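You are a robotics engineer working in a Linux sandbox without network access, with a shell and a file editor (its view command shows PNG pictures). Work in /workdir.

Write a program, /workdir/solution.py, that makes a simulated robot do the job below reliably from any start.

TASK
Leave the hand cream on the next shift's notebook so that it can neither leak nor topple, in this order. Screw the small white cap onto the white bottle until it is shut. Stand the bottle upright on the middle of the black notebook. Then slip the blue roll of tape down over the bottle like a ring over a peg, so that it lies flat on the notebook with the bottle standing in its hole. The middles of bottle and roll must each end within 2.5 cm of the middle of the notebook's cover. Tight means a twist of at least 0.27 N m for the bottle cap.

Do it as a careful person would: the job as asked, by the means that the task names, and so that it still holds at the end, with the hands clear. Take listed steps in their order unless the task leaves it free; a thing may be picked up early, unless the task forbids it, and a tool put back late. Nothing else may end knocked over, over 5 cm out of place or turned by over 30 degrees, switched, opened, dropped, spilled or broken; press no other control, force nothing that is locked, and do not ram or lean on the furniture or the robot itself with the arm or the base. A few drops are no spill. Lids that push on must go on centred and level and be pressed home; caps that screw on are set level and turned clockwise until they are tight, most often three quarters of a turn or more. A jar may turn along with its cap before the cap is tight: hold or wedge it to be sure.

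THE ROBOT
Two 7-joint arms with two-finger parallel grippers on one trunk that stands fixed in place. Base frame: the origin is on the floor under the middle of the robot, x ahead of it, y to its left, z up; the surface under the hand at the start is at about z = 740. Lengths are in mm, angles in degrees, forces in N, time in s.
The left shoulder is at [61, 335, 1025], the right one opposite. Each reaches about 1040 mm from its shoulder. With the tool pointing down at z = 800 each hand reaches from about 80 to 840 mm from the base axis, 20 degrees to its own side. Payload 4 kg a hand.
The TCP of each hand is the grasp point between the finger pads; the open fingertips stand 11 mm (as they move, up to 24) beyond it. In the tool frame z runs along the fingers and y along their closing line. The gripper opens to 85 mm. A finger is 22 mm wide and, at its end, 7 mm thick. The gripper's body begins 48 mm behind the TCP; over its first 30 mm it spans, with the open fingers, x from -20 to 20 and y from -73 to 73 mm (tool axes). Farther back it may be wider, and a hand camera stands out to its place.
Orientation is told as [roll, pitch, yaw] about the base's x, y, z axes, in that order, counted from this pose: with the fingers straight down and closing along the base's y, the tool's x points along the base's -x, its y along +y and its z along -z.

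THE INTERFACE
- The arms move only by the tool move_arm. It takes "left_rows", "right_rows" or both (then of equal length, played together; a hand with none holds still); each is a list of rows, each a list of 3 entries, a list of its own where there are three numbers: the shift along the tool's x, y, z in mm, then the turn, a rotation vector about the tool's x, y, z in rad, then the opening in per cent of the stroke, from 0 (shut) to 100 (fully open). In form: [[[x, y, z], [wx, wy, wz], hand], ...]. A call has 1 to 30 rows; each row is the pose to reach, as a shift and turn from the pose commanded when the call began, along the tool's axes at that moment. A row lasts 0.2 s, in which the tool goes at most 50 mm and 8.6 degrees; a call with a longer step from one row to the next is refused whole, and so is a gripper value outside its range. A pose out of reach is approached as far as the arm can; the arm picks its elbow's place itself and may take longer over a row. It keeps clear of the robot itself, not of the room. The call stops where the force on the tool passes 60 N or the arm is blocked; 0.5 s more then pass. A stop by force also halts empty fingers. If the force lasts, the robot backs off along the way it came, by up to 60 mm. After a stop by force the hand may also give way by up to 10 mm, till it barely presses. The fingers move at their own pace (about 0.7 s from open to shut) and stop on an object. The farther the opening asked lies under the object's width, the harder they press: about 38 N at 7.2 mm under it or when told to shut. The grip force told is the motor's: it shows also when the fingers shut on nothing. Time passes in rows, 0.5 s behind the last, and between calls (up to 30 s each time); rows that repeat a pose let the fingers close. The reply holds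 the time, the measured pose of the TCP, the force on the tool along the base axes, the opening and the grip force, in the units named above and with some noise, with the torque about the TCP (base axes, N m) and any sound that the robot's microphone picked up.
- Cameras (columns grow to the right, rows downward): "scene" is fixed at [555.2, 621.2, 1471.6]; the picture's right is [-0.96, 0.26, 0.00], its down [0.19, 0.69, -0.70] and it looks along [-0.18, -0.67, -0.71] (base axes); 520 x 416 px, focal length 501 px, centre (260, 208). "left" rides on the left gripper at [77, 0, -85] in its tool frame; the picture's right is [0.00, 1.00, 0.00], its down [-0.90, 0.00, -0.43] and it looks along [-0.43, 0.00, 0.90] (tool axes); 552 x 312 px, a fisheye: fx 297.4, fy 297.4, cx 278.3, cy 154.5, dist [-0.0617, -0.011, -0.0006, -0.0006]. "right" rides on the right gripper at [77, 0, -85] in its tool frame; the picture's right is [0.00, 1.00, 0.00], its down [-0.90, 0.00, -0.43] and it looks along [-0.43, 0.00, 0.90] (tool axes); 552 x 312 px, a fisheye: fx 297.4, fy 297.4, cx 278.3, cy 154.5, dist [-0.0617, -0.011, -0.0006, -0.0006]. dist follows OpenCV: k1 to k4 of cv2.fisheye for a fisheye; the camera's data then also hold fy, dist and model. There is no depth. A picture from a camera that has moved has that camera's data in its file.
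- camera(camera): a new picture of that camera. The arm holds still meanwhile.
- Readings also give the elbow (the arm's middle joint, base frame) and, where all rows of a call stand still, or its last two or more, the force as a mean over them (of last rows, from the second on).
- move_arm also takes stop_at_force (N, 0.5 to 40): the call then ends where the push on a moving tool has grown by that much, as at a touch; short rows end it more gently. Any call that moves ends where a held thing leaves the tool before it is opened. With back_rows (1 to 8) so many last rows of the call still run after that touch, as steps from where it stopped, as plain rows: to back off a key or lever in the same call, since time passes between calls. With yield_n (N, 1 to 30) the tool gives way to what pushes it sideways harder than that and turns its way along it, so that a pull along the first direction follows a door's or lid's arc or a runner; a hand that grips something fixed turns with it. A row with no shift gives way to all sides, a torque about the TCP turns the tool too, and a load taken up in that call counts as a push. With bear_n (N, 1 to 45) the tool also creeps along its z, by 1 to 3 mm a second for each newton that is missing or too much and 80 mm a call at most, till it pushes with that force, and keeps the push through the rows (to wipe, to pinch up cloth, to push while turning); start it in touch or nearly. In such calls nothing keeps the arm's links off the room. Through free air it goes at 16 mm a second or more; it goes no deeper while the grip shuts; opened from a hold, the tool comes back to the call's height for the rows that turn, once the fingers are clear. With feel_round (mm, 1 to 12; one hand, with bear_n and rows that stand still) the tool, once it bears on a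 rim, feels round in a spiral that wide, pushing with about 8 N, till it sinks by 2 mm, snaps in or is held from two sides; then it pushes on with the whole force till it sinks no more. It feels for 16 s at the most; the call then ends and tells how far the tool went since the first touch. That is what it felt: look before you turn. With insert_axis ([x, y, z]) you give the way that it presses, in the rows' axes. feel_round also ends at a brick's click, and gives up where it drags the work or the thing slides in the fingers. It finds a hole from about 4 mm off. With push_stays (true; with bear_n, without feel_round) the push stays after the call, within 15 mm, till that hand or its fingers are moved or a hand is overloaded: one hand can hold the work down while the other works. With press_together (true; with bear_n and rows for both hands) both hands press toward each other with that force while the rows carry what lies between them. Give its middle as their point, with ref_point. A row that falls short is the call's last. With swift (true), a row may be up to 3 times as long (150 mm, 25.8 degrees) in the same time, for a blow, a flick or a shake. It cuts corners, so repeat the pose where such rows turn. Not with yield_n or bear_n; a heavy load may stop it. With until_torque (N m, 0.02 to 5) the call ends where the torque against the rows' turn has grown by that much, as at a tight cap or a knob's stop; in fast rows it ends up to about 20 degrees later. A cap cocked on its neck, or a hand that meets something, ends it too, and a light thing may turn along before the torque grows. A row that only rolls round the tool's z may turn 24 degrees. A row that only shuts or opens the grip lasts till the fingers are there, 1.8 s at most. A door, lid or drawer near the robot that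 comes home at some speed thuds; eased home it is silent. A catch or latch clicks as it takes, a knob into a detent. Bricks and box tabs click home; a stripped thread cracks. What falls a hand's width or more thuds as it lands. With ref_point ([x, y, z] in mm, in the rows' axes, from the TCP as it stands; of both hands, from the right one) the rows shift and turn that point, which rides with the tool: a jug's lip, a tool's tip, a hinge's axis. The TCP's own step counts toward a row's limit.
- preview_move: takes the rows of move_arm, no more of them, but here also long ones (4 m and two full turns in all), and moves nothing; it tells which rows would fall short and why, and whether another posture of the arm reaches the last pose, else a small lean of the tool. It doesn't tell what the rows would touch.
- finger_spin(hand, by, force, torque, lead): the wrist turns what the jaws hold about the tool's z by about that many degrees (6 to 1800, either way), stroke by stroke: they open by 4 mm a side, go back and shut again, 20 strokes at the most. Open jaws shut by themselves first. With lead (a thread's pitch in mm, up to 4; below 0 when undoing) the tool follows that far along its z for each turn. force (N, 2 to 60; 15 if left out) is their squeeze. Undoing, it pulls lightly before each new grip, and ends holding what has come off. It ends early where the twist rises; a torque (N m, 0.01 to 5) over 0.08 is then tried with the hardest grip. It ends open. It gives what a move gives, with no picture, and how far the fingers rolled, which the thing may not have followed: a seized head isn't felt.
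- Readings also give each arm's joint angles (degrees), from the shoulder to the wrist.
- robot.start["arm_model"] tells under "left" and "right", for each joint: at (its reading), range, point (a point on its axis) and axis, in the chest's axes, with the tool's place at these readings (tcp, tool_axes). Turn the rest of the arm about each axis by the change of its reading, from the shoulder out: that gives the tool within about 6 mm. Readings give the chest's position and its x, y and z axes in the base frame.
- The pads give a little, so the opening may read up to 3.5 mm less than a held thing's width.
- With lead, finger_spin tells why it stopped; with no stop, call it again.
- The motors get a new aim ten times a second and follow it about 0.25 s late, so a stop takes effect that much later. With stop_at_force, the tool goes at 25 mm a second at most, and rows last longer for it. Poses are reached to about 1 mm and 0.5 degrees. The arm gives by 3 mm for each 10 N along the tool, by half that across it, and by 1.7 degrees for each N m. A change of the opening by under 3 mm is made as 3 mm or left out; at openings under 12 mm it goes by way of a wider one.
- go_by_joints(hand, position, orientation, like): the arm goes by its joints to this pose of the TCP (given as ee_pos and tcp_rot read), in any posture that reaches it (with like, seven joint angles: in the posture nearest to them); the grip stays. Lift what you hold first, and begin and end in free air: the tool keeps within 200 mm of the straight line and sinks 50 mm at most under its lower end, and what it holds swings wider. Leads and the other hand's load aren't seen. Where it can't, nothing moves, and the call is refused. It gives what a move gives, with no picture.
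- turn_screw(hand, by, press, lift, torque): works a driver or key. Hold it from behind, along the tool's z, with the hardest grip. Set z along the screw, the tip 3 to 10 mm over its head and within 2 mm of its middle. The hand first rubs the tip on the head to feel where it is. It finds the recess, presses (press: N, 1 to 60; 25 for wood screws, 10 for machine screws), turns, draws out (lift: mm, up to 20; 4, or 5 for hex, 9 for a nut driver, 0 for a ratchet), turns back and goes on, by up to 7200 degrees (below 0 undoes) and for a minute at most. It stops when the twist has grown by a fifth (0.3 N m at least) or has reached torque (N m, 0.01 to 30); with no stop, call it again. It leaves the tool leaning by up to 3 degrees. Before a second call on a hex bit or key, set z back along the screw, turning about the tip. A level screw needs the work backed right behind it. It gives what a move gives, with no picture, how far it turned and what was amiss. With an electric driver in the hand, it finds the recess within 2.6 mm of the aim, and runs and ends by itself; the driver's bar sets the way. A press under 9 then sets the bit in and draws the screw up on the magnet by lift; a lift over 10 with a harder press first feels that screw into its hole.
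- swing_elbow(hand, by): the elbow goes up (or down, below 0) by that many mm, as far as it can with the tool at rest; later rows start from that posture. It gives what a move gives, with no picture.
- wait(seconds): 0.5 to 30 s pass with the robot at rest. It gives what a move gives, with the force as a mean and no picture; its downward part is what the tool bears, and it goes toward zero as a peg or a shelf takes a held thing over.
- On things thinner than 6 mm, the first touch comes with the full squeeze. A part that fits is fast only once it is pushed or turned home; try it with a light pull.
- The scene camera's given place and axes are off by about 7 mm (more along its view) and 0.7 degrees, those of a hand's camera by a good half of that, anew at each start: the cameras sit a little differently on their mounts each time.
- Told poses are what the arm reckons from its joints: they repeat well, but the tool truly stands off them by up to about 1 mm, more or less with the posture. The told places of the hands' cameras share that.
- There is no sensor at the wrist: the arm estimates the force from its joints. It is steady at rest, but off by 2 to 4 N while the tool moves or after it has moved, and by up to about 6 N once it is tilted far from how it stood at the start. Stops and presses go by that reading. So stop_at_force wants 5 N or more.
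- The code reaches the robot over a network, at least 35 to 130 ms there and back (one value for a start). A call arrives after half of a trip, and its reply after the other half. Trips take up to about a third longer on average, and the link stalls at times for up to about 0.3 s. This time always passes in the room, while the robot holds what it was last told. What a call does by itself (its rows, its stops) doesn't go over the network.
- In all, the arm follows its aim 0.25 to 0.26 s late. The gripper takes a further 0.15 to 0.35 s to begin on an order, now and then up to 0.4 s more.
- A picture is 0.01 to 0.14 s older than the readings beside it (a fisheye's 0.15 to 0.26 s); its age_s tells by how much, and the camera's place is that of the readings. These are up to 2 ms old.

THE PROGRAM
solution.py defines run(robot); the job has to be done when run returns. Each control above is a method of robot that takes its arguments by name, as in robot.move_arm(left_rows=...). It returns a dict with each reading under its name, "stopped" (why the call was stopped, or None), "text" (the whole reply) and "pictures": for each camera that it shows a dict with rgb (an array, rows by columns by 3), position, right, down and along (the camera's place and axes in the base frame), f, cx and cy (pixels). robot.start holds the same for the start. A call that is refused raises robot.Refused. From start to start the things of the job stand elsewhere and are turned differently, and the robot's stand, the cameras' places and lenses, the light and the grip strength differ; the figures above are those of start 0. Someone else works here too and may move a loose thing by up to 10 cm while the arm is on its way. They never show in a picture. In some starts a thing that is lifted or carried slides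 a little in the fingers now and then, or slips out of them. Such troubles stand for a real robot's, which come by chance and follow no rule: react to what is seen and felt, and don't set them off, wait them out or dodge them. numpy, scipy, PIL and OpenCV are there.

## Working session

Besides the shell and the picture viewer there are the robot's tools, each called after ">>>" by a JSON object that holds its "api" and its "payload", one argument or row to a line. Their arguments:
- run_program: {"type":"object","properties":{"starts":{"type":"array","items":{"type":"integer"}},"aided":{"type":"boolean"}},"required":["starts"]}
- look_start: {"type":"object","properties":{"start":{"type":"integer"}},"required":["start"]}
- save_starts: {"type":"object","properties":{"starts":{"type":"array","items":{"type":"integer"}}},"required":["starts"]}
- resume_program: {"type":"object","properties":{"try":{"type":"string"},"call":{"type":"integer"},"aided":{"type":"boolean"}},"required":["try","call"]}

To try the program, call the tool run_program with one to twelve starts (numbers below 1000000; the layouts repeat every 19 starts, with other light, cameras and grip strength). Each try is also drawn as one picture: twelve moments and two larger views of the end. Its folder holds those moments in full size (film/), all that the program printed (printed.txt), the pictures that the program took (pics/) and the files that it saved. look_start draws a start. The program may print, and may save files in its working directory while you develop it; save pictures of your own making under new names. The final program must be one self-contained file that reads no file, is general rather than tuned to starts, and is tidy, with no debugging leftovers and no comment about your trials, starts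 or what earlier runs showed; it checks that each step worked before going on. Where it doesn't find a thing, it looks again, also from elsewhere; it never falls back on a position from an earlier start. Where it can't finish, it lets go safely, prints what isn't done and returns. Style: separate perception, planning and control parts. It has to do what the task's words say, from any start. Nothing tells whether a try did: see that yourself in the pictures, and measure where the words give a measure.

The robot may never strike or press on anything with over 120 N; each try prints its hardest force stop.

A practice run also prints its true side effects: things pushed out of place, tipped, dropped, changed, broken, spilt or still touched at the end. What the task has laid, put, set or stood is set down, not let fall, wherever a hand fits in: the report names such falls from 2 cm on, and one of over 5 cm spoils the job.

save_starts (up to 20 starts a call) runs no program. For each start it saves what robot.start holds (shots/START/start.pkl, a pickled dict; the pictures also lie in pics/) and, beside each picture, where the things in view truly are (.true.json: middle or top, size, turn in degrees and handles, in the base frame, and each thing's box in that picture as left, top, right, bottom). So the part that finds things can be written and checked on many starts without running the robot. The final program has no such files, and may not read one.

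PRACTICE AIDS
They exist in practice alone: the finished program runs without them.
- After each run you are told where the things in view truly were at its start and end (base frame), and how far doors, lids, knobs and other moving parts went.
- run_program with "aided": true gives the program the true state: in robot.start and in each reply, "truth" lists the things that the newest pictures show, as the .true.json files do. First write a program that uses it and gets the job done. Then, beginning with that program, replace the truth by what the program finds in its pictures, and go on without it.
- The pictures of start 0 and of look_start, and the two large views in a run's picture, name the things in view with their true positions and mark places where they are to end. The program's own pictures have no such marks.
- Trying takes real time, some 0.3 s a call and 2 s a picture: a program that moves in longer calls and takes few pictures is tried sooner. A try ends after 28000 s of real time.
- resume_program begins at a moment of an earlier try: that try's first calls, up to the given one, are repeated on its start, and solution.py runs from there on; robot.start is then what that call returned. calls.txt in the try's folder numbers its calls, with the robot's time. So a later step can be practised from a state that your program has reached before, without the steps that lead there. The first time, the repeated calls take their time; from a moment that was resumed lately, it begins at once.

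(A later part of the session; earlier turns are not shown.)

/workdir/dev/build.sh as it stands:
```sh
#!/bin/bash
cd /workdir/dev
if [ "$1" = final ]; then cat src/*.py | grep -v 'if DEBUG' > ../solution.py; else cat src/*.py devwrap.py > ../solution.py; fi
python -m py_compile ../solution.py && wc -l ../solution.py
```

```bash
cd /workdir/dev; cat src/2_plan.py
```

```text
# ----------------------------------------------------------------------------------
# Planning
# ----------------------------------------------------------------------------------

SIDE_DIP = 22.0         # flat enough for the capping hand, steep enough to clear the table
SIDE_GRIP_HEIGHT = 48.0
SIDE_GRIP_DEPTH = 8.0   # the bottle's axis lies this far beyond the TCP
SIDE_APPROACH = 95.0
BOTTLE_LIFT = 15.0      # low, so that a bottle that slips has not far to fall
ROLL_DIP = 45.0         # the lean keeps the hand's linkage off the bottle
ROLL_GRIP_HEIGHT = 27.5
ROLL_IN_HAND = (8.0, 45.0)      # its middle from the TCP, along the fingers' heading and across it
BOTTLE_IN_ROLL = (12.0, 53.0)   # the same for the bottle, which so keeps off the finger in the hole
ROLL_APPROACH = 70.0
ROLL_LIFT = CAPPED_HEIGHT + 40.0
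STROKE, STROKE_START = 60.0, 15.0   # the capping hand starts so far round from the holding hand
CAP_GRIP_HEIGHT = 26.2  # the fingertips stay just above the cap's lower edge
TIP_LIFT, TIP_AZIMUTHS = 30.0, (-100, -70, -130, 70, 100, 40, -160)
SIDE_VIEWS = ((20, 0), (35, 0), (30, 80), (45, 0), (25, 160), (42, 100), (55, 0))   # lean, extra height
TOP_VIEWS = ((0, 0), (0, 60), (12, 0), (12, 60), *SIDE_VIEWS)
JOINT_MARGIN, LINK_BALLS = 12.0, 13
TIGHT = -0.3            # the lowest mark that will do where there is little choice
TRAVEL_FLOOR, TRAVEL_ROOM = TABLE_Z + 100.0, 25.0
CAMERA_PLACE = np.array([77.0, 0.0, -85.0])


@dataclass(frozen=True)
class Tipping:
    """A grip that turns a fallen thing, so that the side toward the hand's azimuth comes up."""
    middle: tuple   # of the thing, in the tool frame
    before: tuple   # the height of that middle, and the hand's dip
    after: tuple

    def pose(self, foot, azimuth, height, dip):
        pose = Pose(foot + height * UP, azimuth, dip)
        return pose.shifted(-pose.axes @ self.middle)

    def take(self, foot, azimuth):
        return self.pose(foot, azimuth, *self.before)

    def put(self, foot, azimuth):
        return self.pose(foot, azimuth, *self.after)


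CAP_FROM_BACK = Tipping((4.4, 0.0, 22.5), (7.0, 122.0), (15.0, 34.0))
CAP_FROM_SIDE = Tipping((-2.0, 0.0, 17.7), (15.0, 100.0), (12.5, 34.0))
BOTTLE_FROM_SIDE = Tipping((0.0, 0.0, 9.7), (19.0, 112.0), (42.0, 22.0))
BOTTLE_LYING = Tipping((0.0, 0.0, 17.0), (19.0, 90.0), (19.0, 90.0))


def hand_balls(tcp, tool, gap):
    """Balls (x, y, z, radius) that cover a hand and its wrist."""
    half, back = gap / 2.0, fingertip_reach(gap) - 24.5
    balls = [(0, 0, -70, 24), (0, 0, -125, 42), (0, 0, -165, 44), (0, 0, -210, 46),
             (0, 0, -260, 48), (-42, 0, -97, 20), (-42, 0, -113, 20), (80, 0, -98, 28)]
    for side in (-1, 1):
        balls += [(0, side * (half + 4), 13 + back, 11), (0, side * (half + 5), back - 5, 12),
                  (0, side * (half + 13), back - 24, 17), (0, side * (half / 2 + 36), -45, 17),
                  (0, side * (half / 12 + 54), -66, 17), (0, side * 25, -82, 22),
                  (58, side * 30, -165, 28)]
    balls = np.array(balls, float)
    return np.c_[tcp + balls[:, :3] @ tool.T, balls[:, 3]]


def ball_gap(a, b):
    apart = np.linalg.norm(a[:, None, :3] - b[None, :, :3], axis=2)
    return float((apart - a[:, None, 3] - b[None, :, 3]).min())


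class Chain:
    """The kinematics of one arm."""

    DOWN_POSTURE = np.array([0.0, 40.0, -22.0, 90.0, 20.0, 60.0, 0.0])
    SIDE_POSTURE = np.array([0.0, 55.0, -18.0, 105.0, 70.0, -50.0, 0.0])
    SOLVED_JOINTS = [0, 1, 3, 4, 5, 6]

    def __init__(self, model, chest):
        self.zero = np.array(model["at"])
        self.points = np.array(model["point"]) + chest
        self.axes = np.array(model["axis"])
        self.axes /= np.linalg.norm(self.axes, axis=1, keepdims=True)
        self.tcp = np.array(model["tcp"]) + chest
        self.tool = np.array(model["tool_axes"]).T
        self.low, self.high = np.array(model["range"]).T

    def forward(self, joints):
        """The TCP, the tool's axes, and a point and the axis of each joint."""
        turns = Rotation.from_rotvec(self.axes * np.radians(joints - self.zero)[:, None])
        turn, shift, points, axes = np.eye(3), np.zeros(3), [], []
        for point, axis, own in zip(self.points, self.axes, turns.as_matrix()):
            points.append(turn @ point + shift)
            axes.append(turn @ axis)
            shift = shift + turn @ (point - own @ point)
            turn = turn @ own
        return turn @ self.tcp + shift, turn @ self.tool, np.array(points), np.array(axes)

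    def solve(self, pose, seed=None):
        """Elbow-up joint angles that reach the pose, or None."""
        if seed is None:
            seed = self.DOWN_POSTURE if pose.dip > 60.0 else self.SIDE_POSTURE
        joints, goal = np.array(seed, float), pose.axes
        for _ in range(40):
            tcp, tool, points, axes = self.forward(joints)
            error = np.r_[(pose.point - tcp) / 300.0,
                          Rotation.from_matrix(goal @ tool.T).as_rotvec()]
            if np.linalg.norm(error) < 2e-3:
                return (joints + 180.0) % 360.0 - 180.0
            rates = np.c_[np.cross(axes, tcp - points) / 300.0, axes][self.SOLVED_JOINTS]
            step = np.linalg.solve(rates @ rates.T + 2e-3 * np.eye(6), rates @ error)
            step[:-1] *= min(1.0, 0.4 / (np.abs(step[:-1]).max() + 1e-9))
            joints[self.SOLVED_JOINTS] += np.degrees(step)
        return None

    def margin(self, joints):
        """How far a posture is from the joints' ends, a straight elbow and a straight wrist."""
        if joints is None:
            return -math.inf
        ends = np.minimum(joints - self.low, self.high - joints).min()
        return min(ends, joints[3] - 12.0, abs(joints[5]) - 8.0, 95.0 - joints[1])

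    def allows(self, joints):
        return (joints is not None and 15.0 < joints[3] < 135.0
                and np.minimum(joints - self.low, self.high - joints).min() > 5.0)

    def balls(self, joints, gap):
        """Balls that cover the arm's links, followed by those that cover the hand."""
        tcp, tool, points, _ = self.forward(joints)
        links = np.r_[np.linspace(points[5], points[3], 6), np.linspace(points[3], points[1], 7)]
        return np.r_[np.c_[links, np.full(LINK_BALLS, 55.0)], hand_balls(tcp, tool, gap)]


class Planner:
    """Chooses poses that the arms reach with ease, and ways that touch nothing."""

    def __init__(self, chains, scene):
        self.chains, self.scene = chains, scene
        self.random = np.random.default_rng(0)

    def clearance(self, balls, spare=(), other=None):
        """The least gap to the wall, the trunk, the other arm and the things not spared."""
        centres, radii = balls[:, :3], balls[:, 3]
        gaps = [(self.scene.wall - centres[:, 0] - radii).min(),
                (np.linalg.norm(centres[:, :2], axis=1) - 80.0 - radii).min()]
        for name in self.scene.places.keys() - spare:
            aside, top = self.scene.beyond(name, centres)
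            gaps.append((np.hypot(np.maximum(aside, 0.0), np.maximum(centres[:, 2] - top, 0.0)) - radii).min())
        if other is not None:
            gaps.append(ball_gap(balls, other) - 10.0)
        return min(gaps)

    def ease(self, hand, poses, gap, spare=(), other=None):
        """A mark for a run of poses, up to 1 (easy); below 0 joints or room run short."""
        chain, joints, mark = self.chains[hand], None, 1.0
        for pose in poses:
            last, joints = joints, chain.solve(pose, joints)
            if joints is None or (last is not None and np.abs(joints - last).max() > 120.0):
                return -math.inf
            room = self.clearance(chain.balls(joints, gap), spare, other)
            mark = min(mark, (chain.margin(joints) - JOINT_MARGIN) / 20.0, (room - 4.0) / 12.0)
        return mark

    def route(self, hand, joints, goal, gap, spare, other):
        """Postures that lead to the goal, keeping off everything and high over the table."""
        chain = self.chains[hand]
        end = chain.solve(goal)
        if chain.margin(end) < 3.0:
            raise NoWay(f"the {hand} hand does not reach {goal.point.round()}")

        def room(posture):
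            balls = chain.balls(posture, gap)
            lowest = (balls[:, 2] - balls[:, 3]).min()
            return np.array([self.clearance(balls, spare, other), lowest - TRAVEL_FLOOR])

        if room(end)[0] < 0.0:
            raise NoWay(f"the {hand} hand has no room at {goal.point.round()}")
        ends = [(posture, room(posture) - 3.0) for posture in (joints, end)]

        def clear(posture):
            needed = np.minimum(*(had + [0.3 * np.abs(posture - at)[:6].max(), 0.0] for at, had in ends))
            return (room(posture) >= np.minimum(needed, TRAVEL_ROOM)).all()

        for vias in self.detours(chain, joints, end):
            legs = list(zip([joints, *vias], [*vias, end]))
            if all(map(clear, vias)) and all(clear(posture) for leg in legs for posture in pieces(*leg, 5.0)):
                return [posture for leg in legs for posture in pieces(*leg, 35.0)]
        raise NoWay(f"the {hand} hand has no clear way to {goal.point.round()}")

    def detours(self, chain, start, end):
        """Postures to go by: none, then ones above the ends, then ever farther random ones."""
        yield []
        poses = [pose_of(*chain.forward(posture)[:2]) for posture in (start, end)]
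        for back, rise in ((0, 0), (0, 70), (0, 140), (100, 70), (100, 140)):
            top = max(pose.point[2] for pose in poses) + rise
            vias = [chain.solve(pose.at_height(top).shifted([-back, 0.0, 0.0]), seed)
                    for pose, seed in zip(poses, (start, end))]
            if all(chain.allows(via) for via in vias):
                yield vias
        for spread in np.linspace(4.0, 36.0, 900):
            shares = np.sort(self.random.uniform(0.0, 1.0, self.random.integers(1, 3)))
            vias = [start + share * (end - start) + self.random.normal(0.0, spread, 7) for share in shares]
            if all(chain.allows(via) for via in vias):
                yield vias

    def stations(self):
        """(hand, pose) for each look that a search of the table takes, the best ones first."""
        x = self.scene.wall - 340.0
        for y, azimuth in ((-350, 90), (-520, 90), (-430, 130), (-400, 40), (-180, 90)):
            yield "right", Pose(np.array([x, y, 1000.0]), azimuth, 55.0)
        for y, azimuth in ((330, 80), (90, 60), (520, 90), (200, 110), (-40, 90), (200, 20), (330, 350)):
            yield "left", Pose(np.array([x, y, 1040.0]), azimuth)

    def parkings(self, other):
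        """Poses in which the left hand can wait, clear of these balls."""
        for y in np.arange(200.0, 700.0, 90.0):
            pose = Pose(np.array([self.scene.wall - 340.0, y, 1020.0]), 80.0)
            if self.ease("left", [pose], 85.0, other=other) >= 1.0:
                yield pose

    def viewpoints(self, target, height, other, views):
        """Poses from which the left camera, about `height` over the target, has a free view of it."""
        for lean, rise in views:
            for azimuth in (80, 50, 110, 20, 140, 350):
                eye = target + (height + rise) * (UP + math.tan(math.radians(lean)) * heading(azimuth))
                camera = Pose(eye, azimuth, 70.0 + lean)
                pose = camera.shifted(-camera.axes @ CAMERA_PLACE)
                sight = np.c_[np.linspace(eye, target, 12)[:-3], np.full(9, 10.0)]
                if ball_gap(sight, other) > 0.0 and self.ease("left", [pose], 85.0, other=other) > 0.4:
                    yield pose

    def mount_views(self, other):
        """Poses of the left hand over the cap, turned so as to show up its camera's mount."""
        poses = []
        for azimuth, aside in ((80, 0.0), (350, -30.0), (260, 35.0)):
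            options = [Pose(self.scene.places["cap"] + rise * UP + aside * heading(azimuth + 90), azimuth + turn)
                       for rise in (110.0, 170.0) for turn in (0, 30, -30)]
            poses += [pose for pose in options if self.ease("left", [pose], 85.0, other=other) > 0.3][:1]
        return poses

    def sweep(self, poses):
        """Balls that cover the right arm, its hand open or shut, in each of these poses."""
        chain = self.chains["right"]
        postures = [chain.solve(pose) for pose in poses]
        return ([hand_balls(pose.point, pose.axes, 25.0) for pose in poses]
                + [chain.balls(joints, 85.0) for joints in postures if joints is not None])

    def left_ease(self, name, poses, other):
        """A mark for poses in which the left hand handles a thing on the table or the notebook."""
        on_book = self.scene.beyond_book(self.scene.places[name]) <= 0.0
        gap = 2.0 * ROUND_SIZES[name][0] + 18.0
        return self.ease("left", poses, gap, (name, "notebook") if on_book else (name,), other)

    def cap_grip(self, other):
        """How the left hand takes the upright cap, or None if it cannot."""
        options = []
        for azimuth in range(-100, 181, 20):
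            pose = Pose(self.scene.places["cap"] + CAP_GRIP_HEIGHT * UP, azimuth)
            mark = self.left_ease("cap", [pose.shifted(rise * UP) for rise in (0, 50, 110)], other)
            options.append((mark, mark - abs(azimuth - 70) / 400.0, pose))
        return best(options)

    def cap_moves(self, other, top_side):
        """(grip, first azimuth, spot, last azimuth) for each way to tip the fallen cap."""
        foot, turn, lie = self.scene.places["cap"], self.scene.turns["cap"], self.scene.lies["cap"]
        if lie == ON_SIDE:
            firsts = [first for first in (turn, turn + 180.0)
                      if top_side is None or heading(first) @ heading(top_side) > 0.0]
            return product([CAP_FROM_SIDE], firsts, [foot], TIP_AZIMUTHS)
        lasts = [last for last in TIP_AZIMUTHS
                 if self.left_ease("cap", [CAP_FROM_SIDE.take(foot, last)], other) >= 0.2]
        return product([CAP_FROM_BACK], (*TIP_AZIMUTHS, -40, 0), [foot], lasts)

    def bottle_moves(self, other):
        """The same for the fallen bottle; if need be it is first laid the right way round."""
        foot, neck = self.scene.places["bottle"], self.scene.turns["bottle"]
        spots = [spot for spot in self.free_spots() if self.bottle_room(spot) >= 40.0][:25]
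        yield from product([BOTTLE_FROM_SIDE], [neck], [foot, *spots], TIP_AZIMUTHS[:3])
        for spot, last in product(spots, TIP_AZIMUTHS[:3]):
            poses = [BOTTLE_FROM_SIDE.take(spot, last), BOTTLE_FROM_SIDE.put(spot, last)]
            if all(self.left_ease("bottle", [pose, pose.drawn_back(110.0)], other) >= 0.3 for pose in poses):
                yield from ((BOTTLE_LYING, neck + flip, spot, last + flip) for flip in (0.0, 180.0))

    def tipping(self, name, other, top_side=None):
        """Poses in which the left hand turns a fallen thing, and the spot where it ends; or None."""
        foot = self.scene.places[name]
        moves = self.cap_moves(other, top_side) if name == "cap" else self.bottle_moves(other)
        for least, (grip, first, spot, last) in product((0.0, TIGHT), moves):
            take, put = grip.take(foot, first), grip.put(spot, last)
            if any(self.left_ease(name, [pose, pose.drawn_back(100.0)], other) < least for pose in (take, put)):
                continue
            for turn in sorted(((last - first) % 360.0, (last - first) % -360.0), key=abs):
                swing = [grip.take(foot + share * (spot - foot) + TIP_LIFT * UP, first + share * turn)
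                         for share in np.linspace(0.0, 1.0, 4)]
                run = [take.drawn_back(90.0), take, *swing, put.shifted(TIP_LIFT * UP), put]
                way = [a.toward(b, share) for a, b in zip(run, run[1:]) for share in (0.3, 0.6, 1.0)]
                if self.left_ease(name, way, other) >= least:
                    return run, spot
        return None

    def cap_within_reach(self, other):
        return self.cap_grip(other) and (self.scene.lies["cap"] == UPRIGHT or self.tipping("cap", other))

    def side_grips(self, foot):
        """(mark, pose) for each way the right hand can hold a bottle standing there."""
        grips = []
        for azimuth in range(10, 141, 10):
            pose = side_grip(foot, azimuth)
            back = pose.drawn_back(SIDE_APPROACH)
            run = [pose, back, back.shifted(60.0 * UP)]
            grips.append((self.ease("right", run, 85.0, spare=("bottle",)), pose))
        return [(mark, pose) for mark, pose in grips if mark >= 0.0]

    def capping_ease(self, foot, hold):
        """A mark for how well the left hand can fetch the cap and screw it on there."""
        over = Pose(foot + 100.0 * UP, hold.azimuth)
        run = [over.turned(STROKE_START - turn) for turn in np.linspace(0.0, STROKE, 4)]
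        mark = min(self.ease("left", run, 40.0, ("bottle",)),
                   self.ease("left", [pose.shifted(60.0 * UP) for pose in run], 85.0, ("bottle",)))
        if mark < 0.0:
            return mark
        left, right = self.chains["left"], self.chains["right"]
        holder = right.balls(right.solve(hold), 2 * BOTTLE_RADIUS)
        mark = min(mark, ball_gap(left.balls(left.solve(over), 40.0), holder[:LINK_BALLS]) / 40.0 - 1.0)
        moved = replace(self.scene, places={**self.scene.places, "bottle": foot})
        if mark >= 0.0 and "cap" in moved.places and not Planner(self.chains, moved).cap_within_reach(holder):
            return -1.0
        return mark

    def bottle_grip(self):
        """How the right hand takes the bottle: if possible so that it can be capped there."""
        foot = self.scene.places["bottle"]
        grips = sorted(self.side_grips(foot), key=lambda grip: abs(grip[1].azimuth - 75) / 200 - grip[0])
        if not grips:
            raise Setback("the right hand cannot take the bottle where it stands")
        if not self.scene.cap_tight:
            for _, pose in grips:
                if self.capping_ease(foot, pose) >= 0.0:
                    return pose
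        return grips[0][1]

    def free_spots(self):
        """Free places for the bottle on the table: the nearest first, and those it gets to low."""
        here = self.scene.places["bottle"]
        spots = [np.array([x, y, TABLE_Z])
                 for x in self.scene.wall - np.arange(160.0, 481.0, 40.0)
                 for y in np.arange(0.0, 420.0, 40.0)]
        spots = [spot for spot in spots if self.bottle_room(spot) >= 25.0 and self.scene.beyond_book(spot) > 0.0]
        return sorted(spots, key=lambda spot: distance(spot, here) + 8.0 * self.bottle_lift(here, spot))

    def capping_place(self, hold):
        """A free place, and the hold there, at which the bottle can be capped."""
        here = self.scene.places["bottle"]
        for foot in self.free_spots():
            for azimuth in (80, 60, 100):
                pose = side_grip(foot, azimuth)
                if (self.ease("right", [pose], 85.0, spare=("bottle",)) >= 0.5
                        and self.capping_ease(foot, pose) >= 0.3
                        and self.carry_ease(hold, pose, self.bottle_lift(here, foot)) >= TIGHT):
                    return foot, pose
        raise Unfinished("there is no place at which both hands can work on the bottle")

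    def bottle_room(self, foot):
        """How far a bottle standing there is from the notebook's edge, the cap and the roll."""
        gaps = [self.scene.beyond(name, foot)[0] - 25.0 for name in ("cap", "roll") if name in self.scene.places]
        return min([abs(self.scene.beyond_book(foot)), *gaps]) - BOTTLE_RADIUS

    def bottle_lift(self, start, end):
        """The height of the TCP at which the bottle passes over what lies on its way."""
        tops = [start[2], end[2]]
        for name in self.scene.places.keys() - {"bottle"}:
            aside, top = self.scene.beyond(name, np.linspace(start, end, 30))
            if aside.min() < BOTTLE_RADIUS + 18.0:
                tops.append(top)
        return side_grip(at_height(end, max(tops) + BOTTLE_LIFT), 0.0).point[2]

    def carry_ease(self, start, end, z):
        return self.ease("right", level_run(start, end, z), 2 * BOTTLE_RADIUS, ("bottle",))

    def bottle_placing(self, hold, foot):
        """How the right hand stands the bottle that it holds on this place."""
        lift = self.bottle_lift(self.scene.places["bottle"], foot)
        options = []
        for mark, pose in self.side_grips(foot):
            mark = min(mark, self.carry_ease(hold, pose, lift) - TIGHT)
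            options.append((mark, mark - abs(pose.azimuth - hold.azimuth) / 200.0, pose))
        pose = best(options)
        if pose is None:
            raise Unfinished("the right hand cannot stand the bottle on the notebook")
        return pose

    def roll_holds(self, foot, side, offset, spare):
        """(mark, pose) for each way the right hand can hold a roll lying about there."""
        holds = []
        for azimuth in range(0, 151, 15):
            pose = roll_grip(foot, azimuth, side, offset)
            run = [pose.drawn_back(ROLL_APPROACH), pose, pose.shifted(120.0 * UP)]
            holds.append((self.ease("right", run, 45.0, spare), pose))
        return [(mark, pose) for mark, pose in holds if mark >= 0.0]

    def roll_transfer(self):
        """The roll's side of the hand, the pose that takes it and the one that lays it down."""
        roll, bottle = self.scene.places["roll"], self.scene.places["bottle"]
        under = ("notebook",) if self.scene.beyond_book(roll) <= ROLL_RADIUS else ()
        options = []
        for side in (1, -1):
            takes = self.roll_holds(roll, side, ROLL_IN_HAND, ("roll", *under))
            lays = self.roll_holds(bottle, side, BOTTLE_IN_ROLL, ("roll", "bottle", "notebook"))
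            for take_mark, take in takes:
                for lay_mark, lay in lays:
                    mark = min(take_mark, lay_mark)
                    turn = abs(take.azimuth - lay.azimuth) + abs(lay.azimuth - 80.0)
                    options.append((mark - turn / 300.0, side, take, lay))
        for _, side, take, lay in sorted(options, key=lambda option: -option[0]):
            run = level_run(take, lay, lay.point[2] + ROLL_LIFT)
            if self.ease("right", run, 20.0, ("roll", "bottle")) >= TIGHT:
                return side, take, lay
        raise Setback("the right hand cannot bring the roll to the bottle")


def best(options):
    """The best liked of the (mark, liking, pose) options that will do, or None."""
    possible = [option for option in options if option[0] >= 0.0]
    return max(possible, key=lambda option: option[1])[2] if possible else None


def pieces(start, end, step):
    """A move by the joints, cut up so that no joint but the last turns by more than `step`."""
    turns = np.abs(end - start)
    count = math.ceil(max(turns[:6].max(), turns[6] / 3.5) / step)
    return np.linspace(start, end, count + 1)[1:] if turns.max() > 0.2 else []


def level_run(start, end, z, count=8):
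    return [start.toward(end, share).at_height(z) for share in np.linspace(0.0, 1.0, count)]


def pose_of(tcp, tool):
    """The pose with level jaws that is nearest to these tool axes."""
    azimuth = math.degrees(math.atan2(tool[0, 1], -tool[1, 1]))
    dip = math.degrees(math.atan2(-tool[2, 2], tool[2, 0]))
    return Pose(np.array(tcp, float), azimuth, dip)


def side_grip(foot, azimuth):
    return Pose(foot + SIDE_GRIP_HEIGHT * UP, azimuth, SIDE_DIP).drawn_back(SIDE_GRIP_DEPTH)


def foot_in(hold):
    """The foot of the bottle that a side grip holds."""
    return hold.drawn_back(-SIDE_GRIP_DEPTH).point - SIDE_GRIP_HEIGHT * UP


def roll_grip(foot, azimuth, side, offset=ROLL_IN_HAND):
    """The hold on a roll's wall with the roll to the left (1) or right (-1) of the hand."""
    toward_foot = offset[0] * heading(azimuth) + side * offset[1] * heading(azimuth + 90.0)
    return Pose(foot - toward_foot + ROLL_GRIP_HEIGHT * UP, azimuth, ROLL_DIP)
```

```bash
cd /workdir/dev; cat src/3_control.py; cat devwrap.py; cat lg.sh
```

```text
# ----------------------------------------------------------------------------------
# Control
# ----------------------------------------------------------------------------------

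FULL_OPENING, EMPTY_GAP = 85.0, 8.0
ROW_TIME, MOST_ROWS = 0.2, 30
TURN_SPEED = 28.0
HELD_GAPS = {"cap": (26.0, 32.0), "bottle": (33.5, 40.0), "roll": (14.0, 25.0)}


@dataclass
class Load:
    """A thing in a hand."""
    name: str
    rest: Pose              # the hand's pose in which it can be put back
    refuge: Pose            # the same for the nearest place, should it slide
    foot: np.ndarray        # from the TCP, along the tool's axes
    travel_z: float
    has_slid: bool = False


class Rig:
    """The robot's calls, and its newest readings."""

    def __init__(self, robot):
        self.robot = robot
        self.readings = dict(robot.start)

    def call(self, name, **arguments):
        try:
            reply = getattr(self.robot, name)(**arguments)
        except self.robot.Refused as refusal:
            raise Setback(f"{name} was refused: {refusal}") from refusal
        self.readings.update(reply)
        return reply


class Arm:
    """One arm.  Rows count from the commanded pose, so that pose is kept track of here."""

    def __init__(self, rig, hand, chain):
        self.rig, self.hand, self.chain = rig, hand, chain
        self.opening = FULL_OPENING
        self.load = None
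        self.take_measured_pose()

    def reading(self, name):
        return np.array(self.rig.readings[f"{self.hand}_{name}"], float)

    @property
    def tcp(self):
        return self.reading("ee_pos")

    @property
    def axes(self):
        return tool_axes(self.reading("tcp_rot"))

    @property
    def joints(self):
        return self.reading("joint angles")

    @property
    def gap(self):
        return float(self.reading("finger_gap"))

    @property
    def pose(self):
        return pose_of(self.aim_point, self.aim_axes)

    def balls(self):
        return self.chain.balls(self.joints, self.gap)

    def holds(self, name):
        """Whether the shut fingers have something as wide as this thing between them."""
        least, most = HELD_GAPS[name]
        return self.opening == 0.0 and least <= self.gap <= most

    @property
    def load_foot(self):
        return self.tcp + self.axes @ self.load.foot

    @property
    def twist(self):
        """The torque on the tool about the vertical."""
        return float(self.reading("moment")[2])

    def take_measured_pose(self):
        self.aim_point, self.aim_axes = self.tcp, self.axes

    def row(self, point, axes):
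        shift = self.aim_axes.T @ (point - self.aim_point)
        turn = Rotation.from_matrix(self.aim_axes.T @ axes).as_rotvec()
        return [shift.tolist(), turn.tolist(), 100.0 * self.opening / FULL_OPENING]

    def still_row(self):
        return self.row(self.aim_point, self.aim_axes)

    def play(self, rows, **options):
        return self.rig.call("move_arm", **{f"{self.hand}_rows": rows}, **options)["stopped"]

    def follow(self, way, **options):
        """Passes through the (point, axes) of a way, one a row; returns why it was stopped, or None."""
        for first in range(0, len(way), MOST_ROWS):
            part = way[first:first + MOST_ROWS]
            stopped = self.play([self.row(*each) for each in part], **options)
            if stopped:
                self.take_measured_pose()
                return stopped
            self.aim_point, self.aim_axes = part[-1]
        return None

    def line(self, goal, speed):
        """The straight way to the goal, starting and ending gently."""
        shift = goal.point - self.aim_point
        turn = Rotation.from_matrix(self.aim_axes.T @ goal.axes).as_rotvec(degrees=True)
        duration = max(np.linalg.norm(shift) / speed, np.linalg.norm(turn) / TURN_SPEED)
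        count = math.ceil(duration / ROW_TIME + 1e-6)
        steps = np.r_[0.4, np.ones(count), 0.4] if count > 2 else np.ones(count)
        return [(self.aim_point + share * shift,
                 self.aim_axes @ Rotation.from_rotvec(share * turn, degrees=True).as_matrix())
                for share in np.cumsum(steps) / steps.sum()]

    def glide(self, goal, speed=150.0):
        """Goes straight to the goal through free air."""
        if np.allclose(goal.point, self.aim_point, atol=0.3) and np.allclose(goal.axes, self.aim_axes, atol=0.01):
            return
        stopped = self.follow([*self.line(goal, speed), (goal.point, goal.axes)])
        if stopped:
            raise Setback(f"the {self.hand} hand was {stopped}")
        if np.linalg.norm(self.tcp - goal.point) > 8.0:
            raise Setback(f"the {self.hand} hand fell short of {goal.point.round()}")

    def touch(self, goal, force=6.0, speed=12.0):
        """Creeps toward the goal; tells whether it met something on the way."""
        start = self.pose
        if self.follow(self.line(goal, speed), stop_at_force=force) is None:
            return False
        way = goal.point - start.point
        self.aim_point = start.point + way * ((self.tcp - start.point) @ way) / (way @ way)
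        self.aim_axes = start.axes
        return True

    def by_joints(self, postures):
        for posture in postures:
            point, axes = self.chain.forward(posture)[:2]
            angles = Rotation.from_matrix(axes @ FINGERS_DOWN).as_euler("xyz", degrees=True)
            reply = self.rig.call("go_by_joints", hand=self.hand, position=point.tolist(),
                                  orientation=angles.tolist(), like=posture.tolist())
            self.aim_point, self.aim_axes = point, axes
            if reply["stopped"]:
                self.take_measured_pose()
                raise Setback(f"the {self.hand} hand was {reply['stopped']}")

    def set_opening(self, opening):
        if opening != self.opening:
            self.opening = float(min(opening, FULL_OPENING))
            self.play([self.still_row()])

    def feel_round(self):
        """Feels round on a rim until what the hand holds sinks over it."""
        self.play([self.still_row()] * 3, bear_n=8.0, feel_round=5.0)
        self.take_measured_pose()


# ================= development wrapper (not part of the final program) =================
import pickle, traceback, builtins, inspect as _insp
DEBUG=True
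np.set_printoptions(precision=1,suppress=True,linewidth=200)
NAMES={'hand cream bottle':'bottle','bottle cap':'cap','masking tape':'roll','notebook':'notebook'}
LOG=open('log.txt','w'); CALLS=[]; SHOTS=[]; KNOWN={}
def print(*a):
    t=' '.join(map(str,a)); LOG.write(t+'\n'); LOG.flush()
    if t.startswith(('Trying','Stopping','Done','Not done','The hands','FAILED','Traceback','SUM')): builtins.print(t[:110] if t.startswith('Trying') else t)
def where(): return '>'.join(f.function for f in _insp.stack(0)[::-1] if f.frame.f_locals.get('self').__class__ is Job and f.function!='work')
_call=Rig.call
def call(self,name,**a):
    w=where()
    try: r=_call(self,name,**a)
    except Setback as e: print('  REFUSED',w,name,e); raise
    rd={k:v for k,v in self.readings.items() if k.startswith(('left_','right_','time'))}
    CALLS.append(dict(name=name,where=w,args={k:v for k,v in a.items()},read=rd,stopped=r.get('stopped')))
    for t in r.get('truth') or []:
        n=NAMES[t['name']]; o=KNOWN.get(n); KNOWN[n]=t
        if o and (np.abs(np.array(o['centre'])-t['centre']).max()>1.5 or abs(o['tilt']-t['tilt'])>1): print('      T',n,t['centre'],'tilt',t['tilt'],'yaw',t['yaw'])
    if name=='camera':
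        SHOTS.append(dict(tag=w,n=len(CALLS),hand=a['camera'],pic=dict(r['pictures'][a['camera']]),truth=dict(KNOWN),read=rd,mount=JOB.mounts.get(a['camera'],np.zeros(6)),scene=pickle.loads(pickle.dumps(JOB.scene.__dict__))))
        print(len(CALLS),'PIC',len(SHOTS)-1,a['camera'],w)
    elif name!='wait':
        h='left' if ('left_rows' in a or a.get('hand')=='left') else 'right'
        extra=[l for l in r['text'].split('\n') if not l.startswith(('left_','right_','chest','time','left joints','right joints','stopped'))]
        print(len(CALLS),w,name[:2],h[0],r.get('time'),r.get(h+'_ee_pos'),r.get(h+'_tcp_rot'),'F',r.get(h+'_wrist_force'),'gap',r.get(h+'_finger_gap'),'q',[round(v) for v in r.get(h+'_joint angles')],r['stopped'] or '',extra or '')
    return r
Rig.call=call
_note=Scene.note
def note(self,name,foot,turn=0.0,lie='upright'):
    _note(self,name,foot,turn,lie); print('    note',name,foot,*([lie,round(turn)] if lie!='upright' else []),*(['err',foot[:2]-KNOWN[name]['centre'][:2]] if name in KNOWN else []))
Scene.note=note
_init=Job.__init__
def init(self,robot):
    global JOB; JOB=self; _init(self,robot)
Job.__init__=init
_run=run
def run(robot):
    for t in robot.start.get('truth') or []: KNOWN[NAMES[t['name']]]=t
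    try: _run(robot)
    except Exception: print('FAILED',traceback.format_exc())
    print('SUM calls',len(CALLS),'pics',len(SHOTS),'time',JOB.rig.readings['time'],'wall',JOB.scene.wall,'mount',JOB.mounts.get('left'),JOB.mounts.get('right'))
    pickle.dump(SHOTS,open('shots.pkl','wb')); pickle.dump(CALLS,open('calls.pkl','wb'))
#!/bin/bash
# lg.sh run from to [width]
awk -v a=$2 -v b=$3 '/^[0-9]+ /{n=$1} n>=a&&n<=b' ../runs/$1/log.txt | sed -E "s/ q \[[^]]*\]//; s/\[\"(left|right) joints allow[^\"]*\",? ?//; s/; the commanded pose.*//; s/(shut_bottle|stand_bottle|ring_bottle)>//; s/try_travel>//; s/\.0([],])/\1/g; s/, /,/g" | grep -v 'travel go [lr].*[0-9] *$' | cut -c1-${4:-170}
```

```bash
cd /workdir/dev; cat src/4_job.py
```

```text
# ----------------------------------------------------------------------------------
# The job
# ----------------------------------------------------------------------------------

SEEN_BY = {"left": ("notebook", "bottle", "cap", "roll"), "right": ("roll",)}
MOST_SETBACKS, MOST_TIPS = 20, 5
WALL_MARGIN = 10.0
CLEAR_Z = TABLE_Z + 160.0
SEAT_HEIGHT = NECK_HEIGHT - 7.3 + CAP_GRIP_HEIGHT   # of the TCP, as the threads meet
THREAD_PITCH, LEAST_TURN, MOST_TURN = 3.0, 170.0, 720.0
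CAP_LOOSE = 2.0 * CAP_RADIUS + 8.0
FIRM_TWIST, LASTING_TWIST = 0.48, 0.35
CAP_LIFT = 110.0
BOTTLE_STAGE = 15.0     # so short that a bottle that slides down is not dragged over
SLIDE_TOLERANCE = {"cap": 2.0, "bottle": 3.0, "roll": 7.0}


class Job:
    def __init__(self, robot):
        self.rig, self.scene = Rig(robot), Scene()
        chest = np.array(robot.start["chest position"])
        chains = {hand: Chain(robot.start["arm_model"][hand], chest) for hand in SEEN_BY}
        self.planner = Planner(chains, self.scene)
        self.arms = {hand: Arm(self.rig, hand, chain) for hand, chain in chains.items()}
        self.left, self.right = self.arms["left"], self.arms["right"]
        self.mounts = {}

    def work(self):
        """Takes the steps in order; after a setback it starts again from what is then seen."""
        self.measure_table()
        for _ in range(MOST_SETBACKS):
            try:
                self.let_go()
                self.search()
                if "left" not in self.mounts:
                    self.calibrate()
                self.check_lies()
                self.set_upright("bottle")
                if not self.scene.cap_tight:
                    self.shut_bottle()
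                    self.stand_bottle()
                elif not self.scene.bottle_placed():
                    self.stand_bottle()
                if not self.scene.roll_placed():
                    self.ring_bottle()
                return
            except Setback as setback:
                print(f"Trying again: {setback}.")
        raise Unfinished("there were too many setbacks")

    def undone(self):
        steps = {"the cap is not screwed tight": self.scene.cap_tight,
                 "the bottle does not stand on the middle of the notebook": self.scene.bottle_placed(),
                 "the roll does not lie round the bottle": self.scene.roll_placed()}
        return [step for step, done in steps.items() if not done]

    # Looking

    def view(self, arm, picture=None):
        picture = picture or self.rig.call("camera", camera=arm.hand)["pictures"][arm.hand]
        blockers = np.r_[self.left.balls(), self.right.balls()]
        return View(picture, self.mounts.get(arm.hand, np.zeros(6)), blockers)

    def loose_things(self, arm):
        """The things on the table that this hand's camera can tell."""
        held = [each.load.name for each in self.arms.values() if each.load]
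        return [name for name in SEEN_BY[arm.hand]
                if name not in held and not (name == "cap" and self.scene.cap_on)]

    def missing(self, arm):
        return [name for name in self.loose_things(arm) if name not in self.scene.places]

    def look(self, arm, *wanted):
        """Measures the wanted things and notes others that have moved; names those it found."""
        view, found = self.view(arm), set()
        for name in self.loose_things(arm):
            sighting = find(view, name, self.scene)
            if sighting is None:
                continue
            known = self.scene.places.get(name)
            news = known is None or (sighting.score > 0.85 and distance(known, sighting.foot) > 15.0)
            if name in wanted or news:
                self.scene.note(name, sighting.foot, sighting.turn, sighting.lie)
                found.add(name)
        return found

    def lose(self, name):
        self.scene.forget(name)
        return Setback(f"the {name} is not where it was")

    def measure(self, arm, name, tolerance):
        """The thing's exact place, which must be about where it was taken to be."""
        known = self.scene.places[name]
        if name not in self.look(arm, name):
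            raise self.lose(name)
        if distance(known, self.scene.places[name]) > tolerance:
            raise Setback(f"the {name} has moved")
        return self.scene.places[name]

    def watch(self, target, height, right_poses=(), skip=0, views=SIDE_VIEWS):
        """Brings the left camera over the target, out of the way of these right-hand poses."""
        other = np.concatenate([self.right.balls(), *self.planner.sweep(right_poses)])
        poses = islice(self.planner.viewpoints(target, height, other, views), skip, skip + 5)
        if not any(self.try_travel(self.left, pose) for pose in poses):
            raise Setback(f"the left hand has no view of {target.round()}")

    def inspect(self, *names, right_poses=()):
        """Measures things that lie together from above, and from other sides if need be."""
        missing = set(names)
        for skip in (0, 2, 3):
            first = self.scene.places[names[0]]
            self.watch(first + 20.0 * UP, 300.0 if "notebook" in names else 230.0, right_poses, skip)
            missing -= self.look(self.left, *missing)
            if not missing:
                return
        raise self.lose(missing.pop())

    def inspect_lie(self, name):
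        """Tells from straight above how the cap or the bottle has come to lie."""
        self.watch(self.scene.places[name], 226.0 + ROUND_SIZES[name][1], views=TOP_VIEWS)
        self.measure(self.left, name, 45.0)
        if self.scene.lies[name] == UPRIGHT:
            self.scene.maybe_fallen.discard(name)

    def check_lies(self):
        for name in ("bottle", "cap"):
            if name in self.scene.maybe_fallen and name in self.loose_things(self.left):
                self.withdraw()
                self.inspect_lie(name)

    def measure_table(self):
        """Finds the wall behind the table before either hand goes anywhere."""
        pictures = self.rig.robot.start["pictures"]
        walls = [find_wall(self.view(arm, pictures[hand])) for hand, arm in self.arms.items()]
        safe = max(self.left.tcp[0], self.right.tcp[0]) + 200.0
        self.scene.wall = min((wall for wall in walls if wall), default=safe) - WALL_MARGIN

    def search(self):
        """Looks over the table, from one station after another, for the things not known."""
        if self.missing(self.left):
            self.withdraw()
        for hand, pose in self.planner.stations():
            arm = self.arms[hand]
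            if self.missing(arm) and self.try_travel(arm, pose):
                self.look(arm)
        if self.missing(self.left):
            raise Unfinished(f"the {' and the '.join(self.missing(self.left))} could not be found")

    def calibrate(self):
        """Finds how the left camera sits on its hand, by looking at the cap from all round."""
        views, feet = [], []
        self.inspect("cap")
        for pose in self.planner.mount_views(self.right.balls()):
            self.travel(self.left, pose)
            views.append(self.view(self.left))
            feet.append(track(views[-1], "cap", self.scene.places["cap"], 14.0))
            if feet[-1] is None:
                raise self.lose("cap")
        mount = fit_mount(views, feet) if len(views) > 1 else None
        if mount is None:
            raise Setback("the views of the cap do not agree")
        self.mounts["left"] = mount

    # Moving and gripping

    def travel(self, arm, goal):
        other = (self.right if arm is self.left else self.left).balls()
        spare = [arm.load.name] if arm.load else []
        arm.by_joints(self.planner.route(arm.hand, arm.joints, goal, arm.gap, spare, other))

    def try_travel(self, arm, goal):
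        try:
            self.travel(arm, goal)
        except NoWay:
            return False
        return True

    def make_way(self, right_poses):
        """Takes the left hand aside if it is near these poses of the right one."""
        sweep = np.concatenate([self.right.balls(), *self.planner.sweep(right_poses)])
        if ball_gap(self.left.balls(), sweep) < 15.0 and not any(
                self.try_travel(self.left, pose) for pose in self.planner.parkings(sweep)):
            raise Setback("the left hand cannot get out of the way")

    def withdraw(self):
        """Takes the right hand back to its own side of the table."""
        rests = (pose for hand, pose in self.planner.stations() if hand == "right")
        if not any(self.try_travel(self.right, pose) for pose in rests):
            raise Setback("the right hand cannot withdraw")

    def grip(self, arm, name):
        arm.set_opening(0.0)
        if not arm.holds(name):
            raise self.lose(name)
        foot = (self.scene.places[name] - arm.tcp) @ arm.axes
        arm.load = Load(name, arm.pose, arm.pose, foot, arm.pose.point[2])

    def load_seen(self, arm, reach):
        """Where the hand's camera sees the foot of what the hand holds, or None."""
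        return track(self.view(arm), top_of(arm.load.name, self.scene), arm.load_foot, reach)

    def check_hold(self, arm):
        """Makes sure, by feel and by sight, that the load still lies as it was picked up."""
        load = arm.load
        if load.has_slid:
            return
        seen = self.load_seen(arm, SLIDE_TOLERANCE[load.name]) if arm.holds(load.name) else None
        if seen is None or distance(seen, arm.load_foot) > SLIDE_TOLERANCE[load.name]:
            load.rest, load.has_slid = load.refuge, True
            raise Setback(f"the {load.name} has slid in the fingers")

    def lift(self, arm, z):
        """Notes how the load lies in the fingers, and raises it to its travelling height."""
        load, seen = arm.load, self.load_seen(arm, 6.0)
        if seen is None:
            raise Setback(f"the {load.name} does not lie in the fingers as it should")
        load.foot, load.travel_z = (seen - arm.tcp) @ arm.axes, z
        if arm is self.right:
            self.make_way([arm.pose.at_height(z)])
        arm.glide(arm.pose.at_height(z), 60.0)
        if load.name != "cap":
            self.check_hold(arm)

    def carry(self, arm, goal):
        """Takes the load to its travelling height and over the goal."""
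        load, z = arm.load, arm.load.travel_z
        if arm is self.right:
            self.make_way(level_run(arm.pose, goal, z))
        arm.glide(arm.pose.at_height(z), 60.0)
        stages = math.ceil(distance(arm.tcp, goal.point) / BOTTLE_STAGE) if load.name == "bottle" else 1
        for pose in level_run(arm.pose, goal, z, stages + 1)[1:]:
            if arm is self.left:
                self.travel(arm, pose)
            else:
                arm.glide(pose, 90.0)
            under = foot_in(pose)
            if load.name == "bottle" and self.planner.bottle_room(under) > 8.0:
                load.refuge = side_grip(at_height(under, self.scene.surface(under)), pose.azimuth)
            self.check_hold(arm)

    def set_down(self, arm, rest):
        """Lowers the load until it is felt to stand."""
        name = arm.load.name
        if arm.touch(rest.shifted(10.0 * UP), speed=25.0):
            if arm.holds(name) and arm.tcp[2] > rest.point[2] + 20.0 and not arm.load.has_slid:
                raise Setback(f"the {name} met something on its way down")
        elif not arm.touch(rest.shifted(-12.0 * UP)) and not arm.load.has_slid:
            raise Setback(f"the {name} found nothing to stand on")
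        arm.load.rest = arm.load.refuge = arm.pose
        if not arm.holds(name) and not arm.load.has_slid:
            arm.load.has_slid = True
            raise Setback(f"the {name} has slid in the fingers")

    def release(self, arm):
        """Opens the hand, draws it back along its fingers and raises it."""
        if arm.opening == 0.0:
            arm.set_opening(arm.gap + (7.0 if arm.load and arm.load.name == "roll" else 25.0))
        arm.load = None
        rise = max(self.scene.surface(arm.tcp) + 82.0 - arm.tcp[2], 0.0)
        back = arm.pose.drawn_back(rise / math.sin(math.radians(arm.pose.dip)))
        clear = back.at_height(max(back.point[2], CLEAR_Z))
        if arm is self.right:
            self.make_way([back, clear])
        arm.glide(back, 50.0)
        arm.glide(clear)
        if arm is self.left:
            arm.set_opening(FULL_OPENING)

    def let_go(self):
        """Puts down whatever the hands hold, and takes them clear of the table."""
        for arm in self.arms.values():
            load = arm.load
            if load and arm.gap > EMPTY_GAP:
                if distance(arm.tcp, load.rest.point) > 4.0:
                    self.carry(arm, load.rest)
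                if arm.tcp[2] > load.rest.point[2] + 4.0:
                    self.set_down(arm, load.rest)
                self.scene.note(load.name, at_height(arm.load_foot, self.scene.surface(arm.load_foot)))
                self.scene.maybe_fallen.add(load.name)
            if load and arm.gap <= EMPTY_GAP:
                self.scene.forget(load.name)
            if arm.opening == 0.0 or arm.tcp[2] < CLEAR_Z - 5.0:
                self.release(arm)

    def reach_for(self, arm, name, grip):
        """Feels its way down to a thing, and grips it."""
        if arm.touch(grip, force=8.0, speed=25.0) and arm.tcp[2] > grip.point[2] + 3.5:
            raise self.lose(name)
        self.grip(arm, name)

    def set_upright(self, name):
        """Tips a thing that has fallen over, a quarter turn at a time, until it is upright."""
        left, scene, top_side, tips = self.left, self.scene, None, 0
        while scene.lies[name] != UPRIGHT:
            plan, tips = self.planner.tipping(name, self.right.balls(), top_side), tips + 1
            if plan is None or tips > MOST_TIPS:
                raise Setback(f"the left hand cannot stand the {name} up where it lies")
            (hover, take, *swing, put), spot = plan
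            top_side = put.azimuth if scene.lies[name] == UPSIDE_DOWN else None
            self.travel(left, hover)
            left.set_opening(2.0 * ROUND_SIZES[name][0] + 22.0)
            left.glide(take.drawn_back(ROUND_SIZES[name][0] + 12.0), 100.0)
            self.reach_for(left, name, take)
            left.load = None
            scene.forget(name)
            for pose in (*swing, put.shifted(12.0 * UP)):
                left.glide(pose, 60.0)
                if not left.holds(name):
                    raise Setback(f"the {name} has slid in the fingers")
            left.touch(put.shifted(-10.0 * UP))
            self.release(left)
            scene.note(name, spot)
            self.inspect_lie(name)

    # Shutting the bottle

    def hold_bottle(self):
        """The right hand takes the bottle from the side while the left camera watches."""
        self.withdraw()
        self.inspect("bottle")
        foot, grip = self.scene.places["bottle"], self.planner.bottle_grip()
        back = grip.drawn_back(SIDE_APPROACH)
        hover = back.shifted(60.0 * UP)
        self.watch(foot + 40.0 * UP, 250.0, [hover, grip])
        self.travel(self.right, hover)
        self.right.set_opening(FULL_OPENING)
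        for pose, speed in ((back, 120.0), (grip.drawn_back(45.0), 80.0), (grip, 50.0)):
            if not bottle_has_stayed(self.view(self.left), self.scene):
                raise self.lose("bottle")
            self.right.glide(pose, speed)
        self.grip(self.right, "bottle")
        if "right" not in self.mounts:
            mount = shifted_mount(self.view(self.right), top_of("bottle", self.scene), foot)
            if mount is None:
                raise self.lose("bottle")
            self.mounts["right"] = mount

    def shut_bottle(self):
        self.hold_bottle()
        if self.planner.capping_ease(self.scene.places["bottle"], self.right.pose) < 0.0:
            foot, hold = self.planner.capping_place(self.right.pose)
            self.lift(self.right, self.planner.bottle_lift(self.scene.places["bottle"], foot))
            self.carry(self.right, hold)
            self.set_down(self.right, hold)
            self.scene.note("bottle", foot)
        self.set_upright("cap")
        seat = self.find_seat()
        if not self.scene.cap_on:
            self.fetch_cap()
            self.seat_cap(seat)
        self.screw_cap(seat)

    def find_seat(self):
        """The left hand's pose on the held bottle's axis, at the start of a stroke."""
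        foot, azimuth = self.scene.places["bottle"], self.right.pose.azimuth
        self.travel(self.left, Pose(foot + (NECK_HEIGHT + 65.0) * UP, azimuth))
        axis = track(self.view(self.left), top_of("bottle", self.scene), foot, 8.0)
        if axis is None:
            raise self.lose("bottle")
        self.scene.note("bottle", axis)
        return Pose(axis + SEAT_HEIGHT * UP, azimuth + STROKE_START)

    def fetch_cap(self):
        left, grip = self.left, self.planner.cap_grip(self.right.balls())
        if grip is None:
            raise Setback("the left hand cannot take the cap where it lies")
        self.travel(left, grip.shifted(CAP_LIFT * UP))
        left.set_opening(52.0)
        for tolerance, rise in ((20.0, 35.0), (6.0, 22.0)):
            grip = replace(grip, point=self.measure(left, "cap", tolerance) + CAP_GRIP_HEIGHT * UP)
            left.glide(grip.shifted(rise * UP), 100.0)
        self.reach_for(left, "cap", grip)
        self.lift(left, grip.point[2] + CAP_LIFT)

    def seat_cap(self, seat):
        """Sets the cap level on the neck, allowing for where it lies in the fingers."""
        left, ahead = self.left, heading(seat.azimuth)
        self.carry(left, seat)
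        aim = seat.shifted(((left.tcp - left.load_foot) @ ahead) * ahead)
        left.glide(aim.shifted(16.0 * UP), 50.0)
        touched = left.touch(aim.shifted(-7.0 * UP), force=7.0)
        if touched and left.tcp[2] > seat.point[2] + 4.0:
            left.feel_round()
        if not touched or not left.holds("cap") or left.tcp[2] > seat.point[2] + 4.0:
            raise Setback("the cap did not go over the neck")
        left.set_opening(CAP_LOOSE)
        left.load, self.scene.cap_on, self.scene.cap_turned = None, True, 0.0
        del self.scene.places["cap"]

    def regrip_cap(self, pose):
        """Takes the cap on the neck anew; returns the twist that was read with the fingers open."""
        self.left.set_opening(CAP_LOOSE)
        self.left.glide(pose, 60.0)
        idle = self.twist()
        self.left.set_opening(0.0)
        if not self.left.holds("cap"):
            self.scene.cap_on = False
            raise self.lose("cap")
        return idle

    def twist(self):
        return (self.left.twist - self.right.twist) / 2.0

    def screw_cap(self, seat):
        """Turns the cap stroke by stroke until the two hands feel a firm twist between them."""
        scene, twists = self.scene, [0.0]

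        def pose(stroke):
            return seat.turned(-stroke).shifted(-scene.cap_turned / 360.0 * THREAD_PITCH * UP)

        while not is_tight(twists):
            if scene.cap_turned > MOST_TURN:
                raise Unfinished("the cap does not come tight")
            idle, stroke = self.regrip_cap(pose(0.0)), 0.0
            while stroke < STROKE and not is_tight(twists):
                step = 5.0 if twists[-1] > 0.2 else 15.0
                stroke, scene.cap_turned = stroke + step, scene.cap_turned + step
                self.left.glide(pose(stroke))
                twists.append(self.twist() - idle)
                if DEBUG: print("twist", scene.cap_turned, round(twists[-1], 2))
        if scene.cap_turned < LEAST_TURN:
            while scene.cap_turned > -STROKE:
                self.regrip_cap(pose(STROKE))
                scene.cap_turned -= STROKE
                self.left.glide(pose(0.0))
            scene.cap_turned = 0.0
            raise Setback("the cap jammed before it was down, and has been turned back")
        scene.cap_tight = True
        self.release(self.left)

    # Standing it on the notebook, and ringing it

    def stand_bottle(self):
        right = self.right
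        if right.load is None:
            self.hold_bottle()
        middle = self.scene.places["notebook"] + BOOK_HEIGHT * UP
        self.lift(right, self.planner.bottle_lift(self.scene.places["bottle"], middle))
        for _ in range(3):
            hold = self.planner.bottle_placing(right.pose, middle)
            self.carry(right, hold)
            self.inspect("notebook", right_poses=[hold.drawn_back(SIDE_APPROACH).at_height(CLEAR_Z)])
            aimed, middle = middle, self.scene.places["notebook"] + BOOK_HEIGHT * UP
            if distance(aimed, middle) < 20.0:
                break
        hold = side_grip(middle, hold.azimuth)
        self.carry(right, hold)
        self.set_down(right, hold)
        self.scene.note("bottle", middle)
        self.release(right)
        self.withdraw()
        self.inspect("notebook", "bottle")
        if not self.scene.bottle_placed():
            raise Setback("the bottle is off the middle of the notebook")

    def fetch_roll(self, side, take):
        """Takes the roll by its wall."""
        right = self.right
        self.travel(right, take.shifted(120.0 * UP))
        right.set_opening(45.0)
        for tolerance, standoff in ((20.0, ROLL_APPROACH), (8.0, 50.0)):
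            take = roll_grip(self.measure(right, "roll", tolerance), take.azimuth, side)
            right.glide(take.drawn_back(standoff), 100.0)
        self.reach_for(right, "roll", take)

    def ring_bottle(self):
        right, foot = self.right, self.scene.places["bottle"]
        side, take, lay = self.planner.roll_transfer()
        z = lay.point[2] + ROLL_LIFT
        self.make_way([*level_run(take, lay, z), take, lay])
        self.fetch_roll(side, take)
        self.lift(right, z)
        self.carry(right, lay)
        if not shows_lid(self.view(right), foot):
            raise self.lose("bottle")
        self.set_down(right, lay)
        self.scene.note("roll", foot)
        self.release(right)
        self.withdraw()
        self.inspect("notebook", "bottle", "roll")
        if self.undone():
            raise Setback(" and ".join(self.undone()))


def is_tight(twists):
    """Single readings are rough, so it takes a high one or a run of fairly high ones."""
    return twists[-1] >= FIRM_TWIST or np.sum(twists[-8:]) >= 8 * LASTING_TWIST


def run(robot):
    job = Job(robot)
    try:
        job.work()
    except (Unfinished, Setback) as trouble:
        print(f"Stopping: {trouble}.")
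        try:
            job.let_go()
        except Setback as setback:
            print(f"The hands are not clear: {setback}.")
        print(f"Not done: {'; '.join(job.undone()) or 'the last check'}.")
    else:
        print(f"Done: the cap is tight, the bottle stands {job.scene.apart('bottle', 'notebook'):.0f} mm "
              f"and the roll lies {job.scene.apart('roll', 'notebook'):.0f} mm from the notebook's middle.")
```

```bash
cd /workdir/dev; export OMP_NUM_THREADS=1 OPENBLAS_NUM_THREADS=1; ./build.sh; timeout 560 python mock.py 0 20 2>&1 | tail -8; for r in 015_start41 015_start46 015_start51; do grep -E '^twist' ../runs/$r/log.txt | awk '{printf "%s:%s ", $2, $3} END{print ""}' | cut -c1-500; done
```

```text
1719 ../solution.py
bad 0 of 20
15.0:0.08 30.0:0.04 45.0:0.03 60.0:0.07 75.0:-0.02 90.0:-0.01 105.0:0.02 120.0:0.06 135.0:0.0 150.0:-0.07 165.0:-0.11 180.0:-0.08 195.0:-0.05 210.0:0.02 225.0:0.02 240.0:0.09 255.0:0.33 260.0:0.35 265.0:0.54 
15.0:0.1 30.0:0.01 45.0:0.04 60.0:0.06 75.0:0.03 90.0:0.01 105.0:0.09 120.0:0.2 135.0:-0.06 150.0:-0.03 165.0:-0.05 180.0:0.02 195.0:0.05 210.0:0.11 225.0:-0.06 240.0:0.02 255.0:0.29 260.0:0.38 265.0:0.51 
15.0:0.01 30.0:-0.06 45.0:-0.15 60.0:-0.12 75.0:-0.01 90.0:-0.01 105.0:-0.07 120.0:-0.08 135.0:0.1 150.0:0.21 155.0:0.17 170.0:0.09 185.0:0.08 200.0:-0.03 215.0:-0.04 230.0:-0.03 245.0:0.05 260.0:0.46 265.0:0.53 
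```

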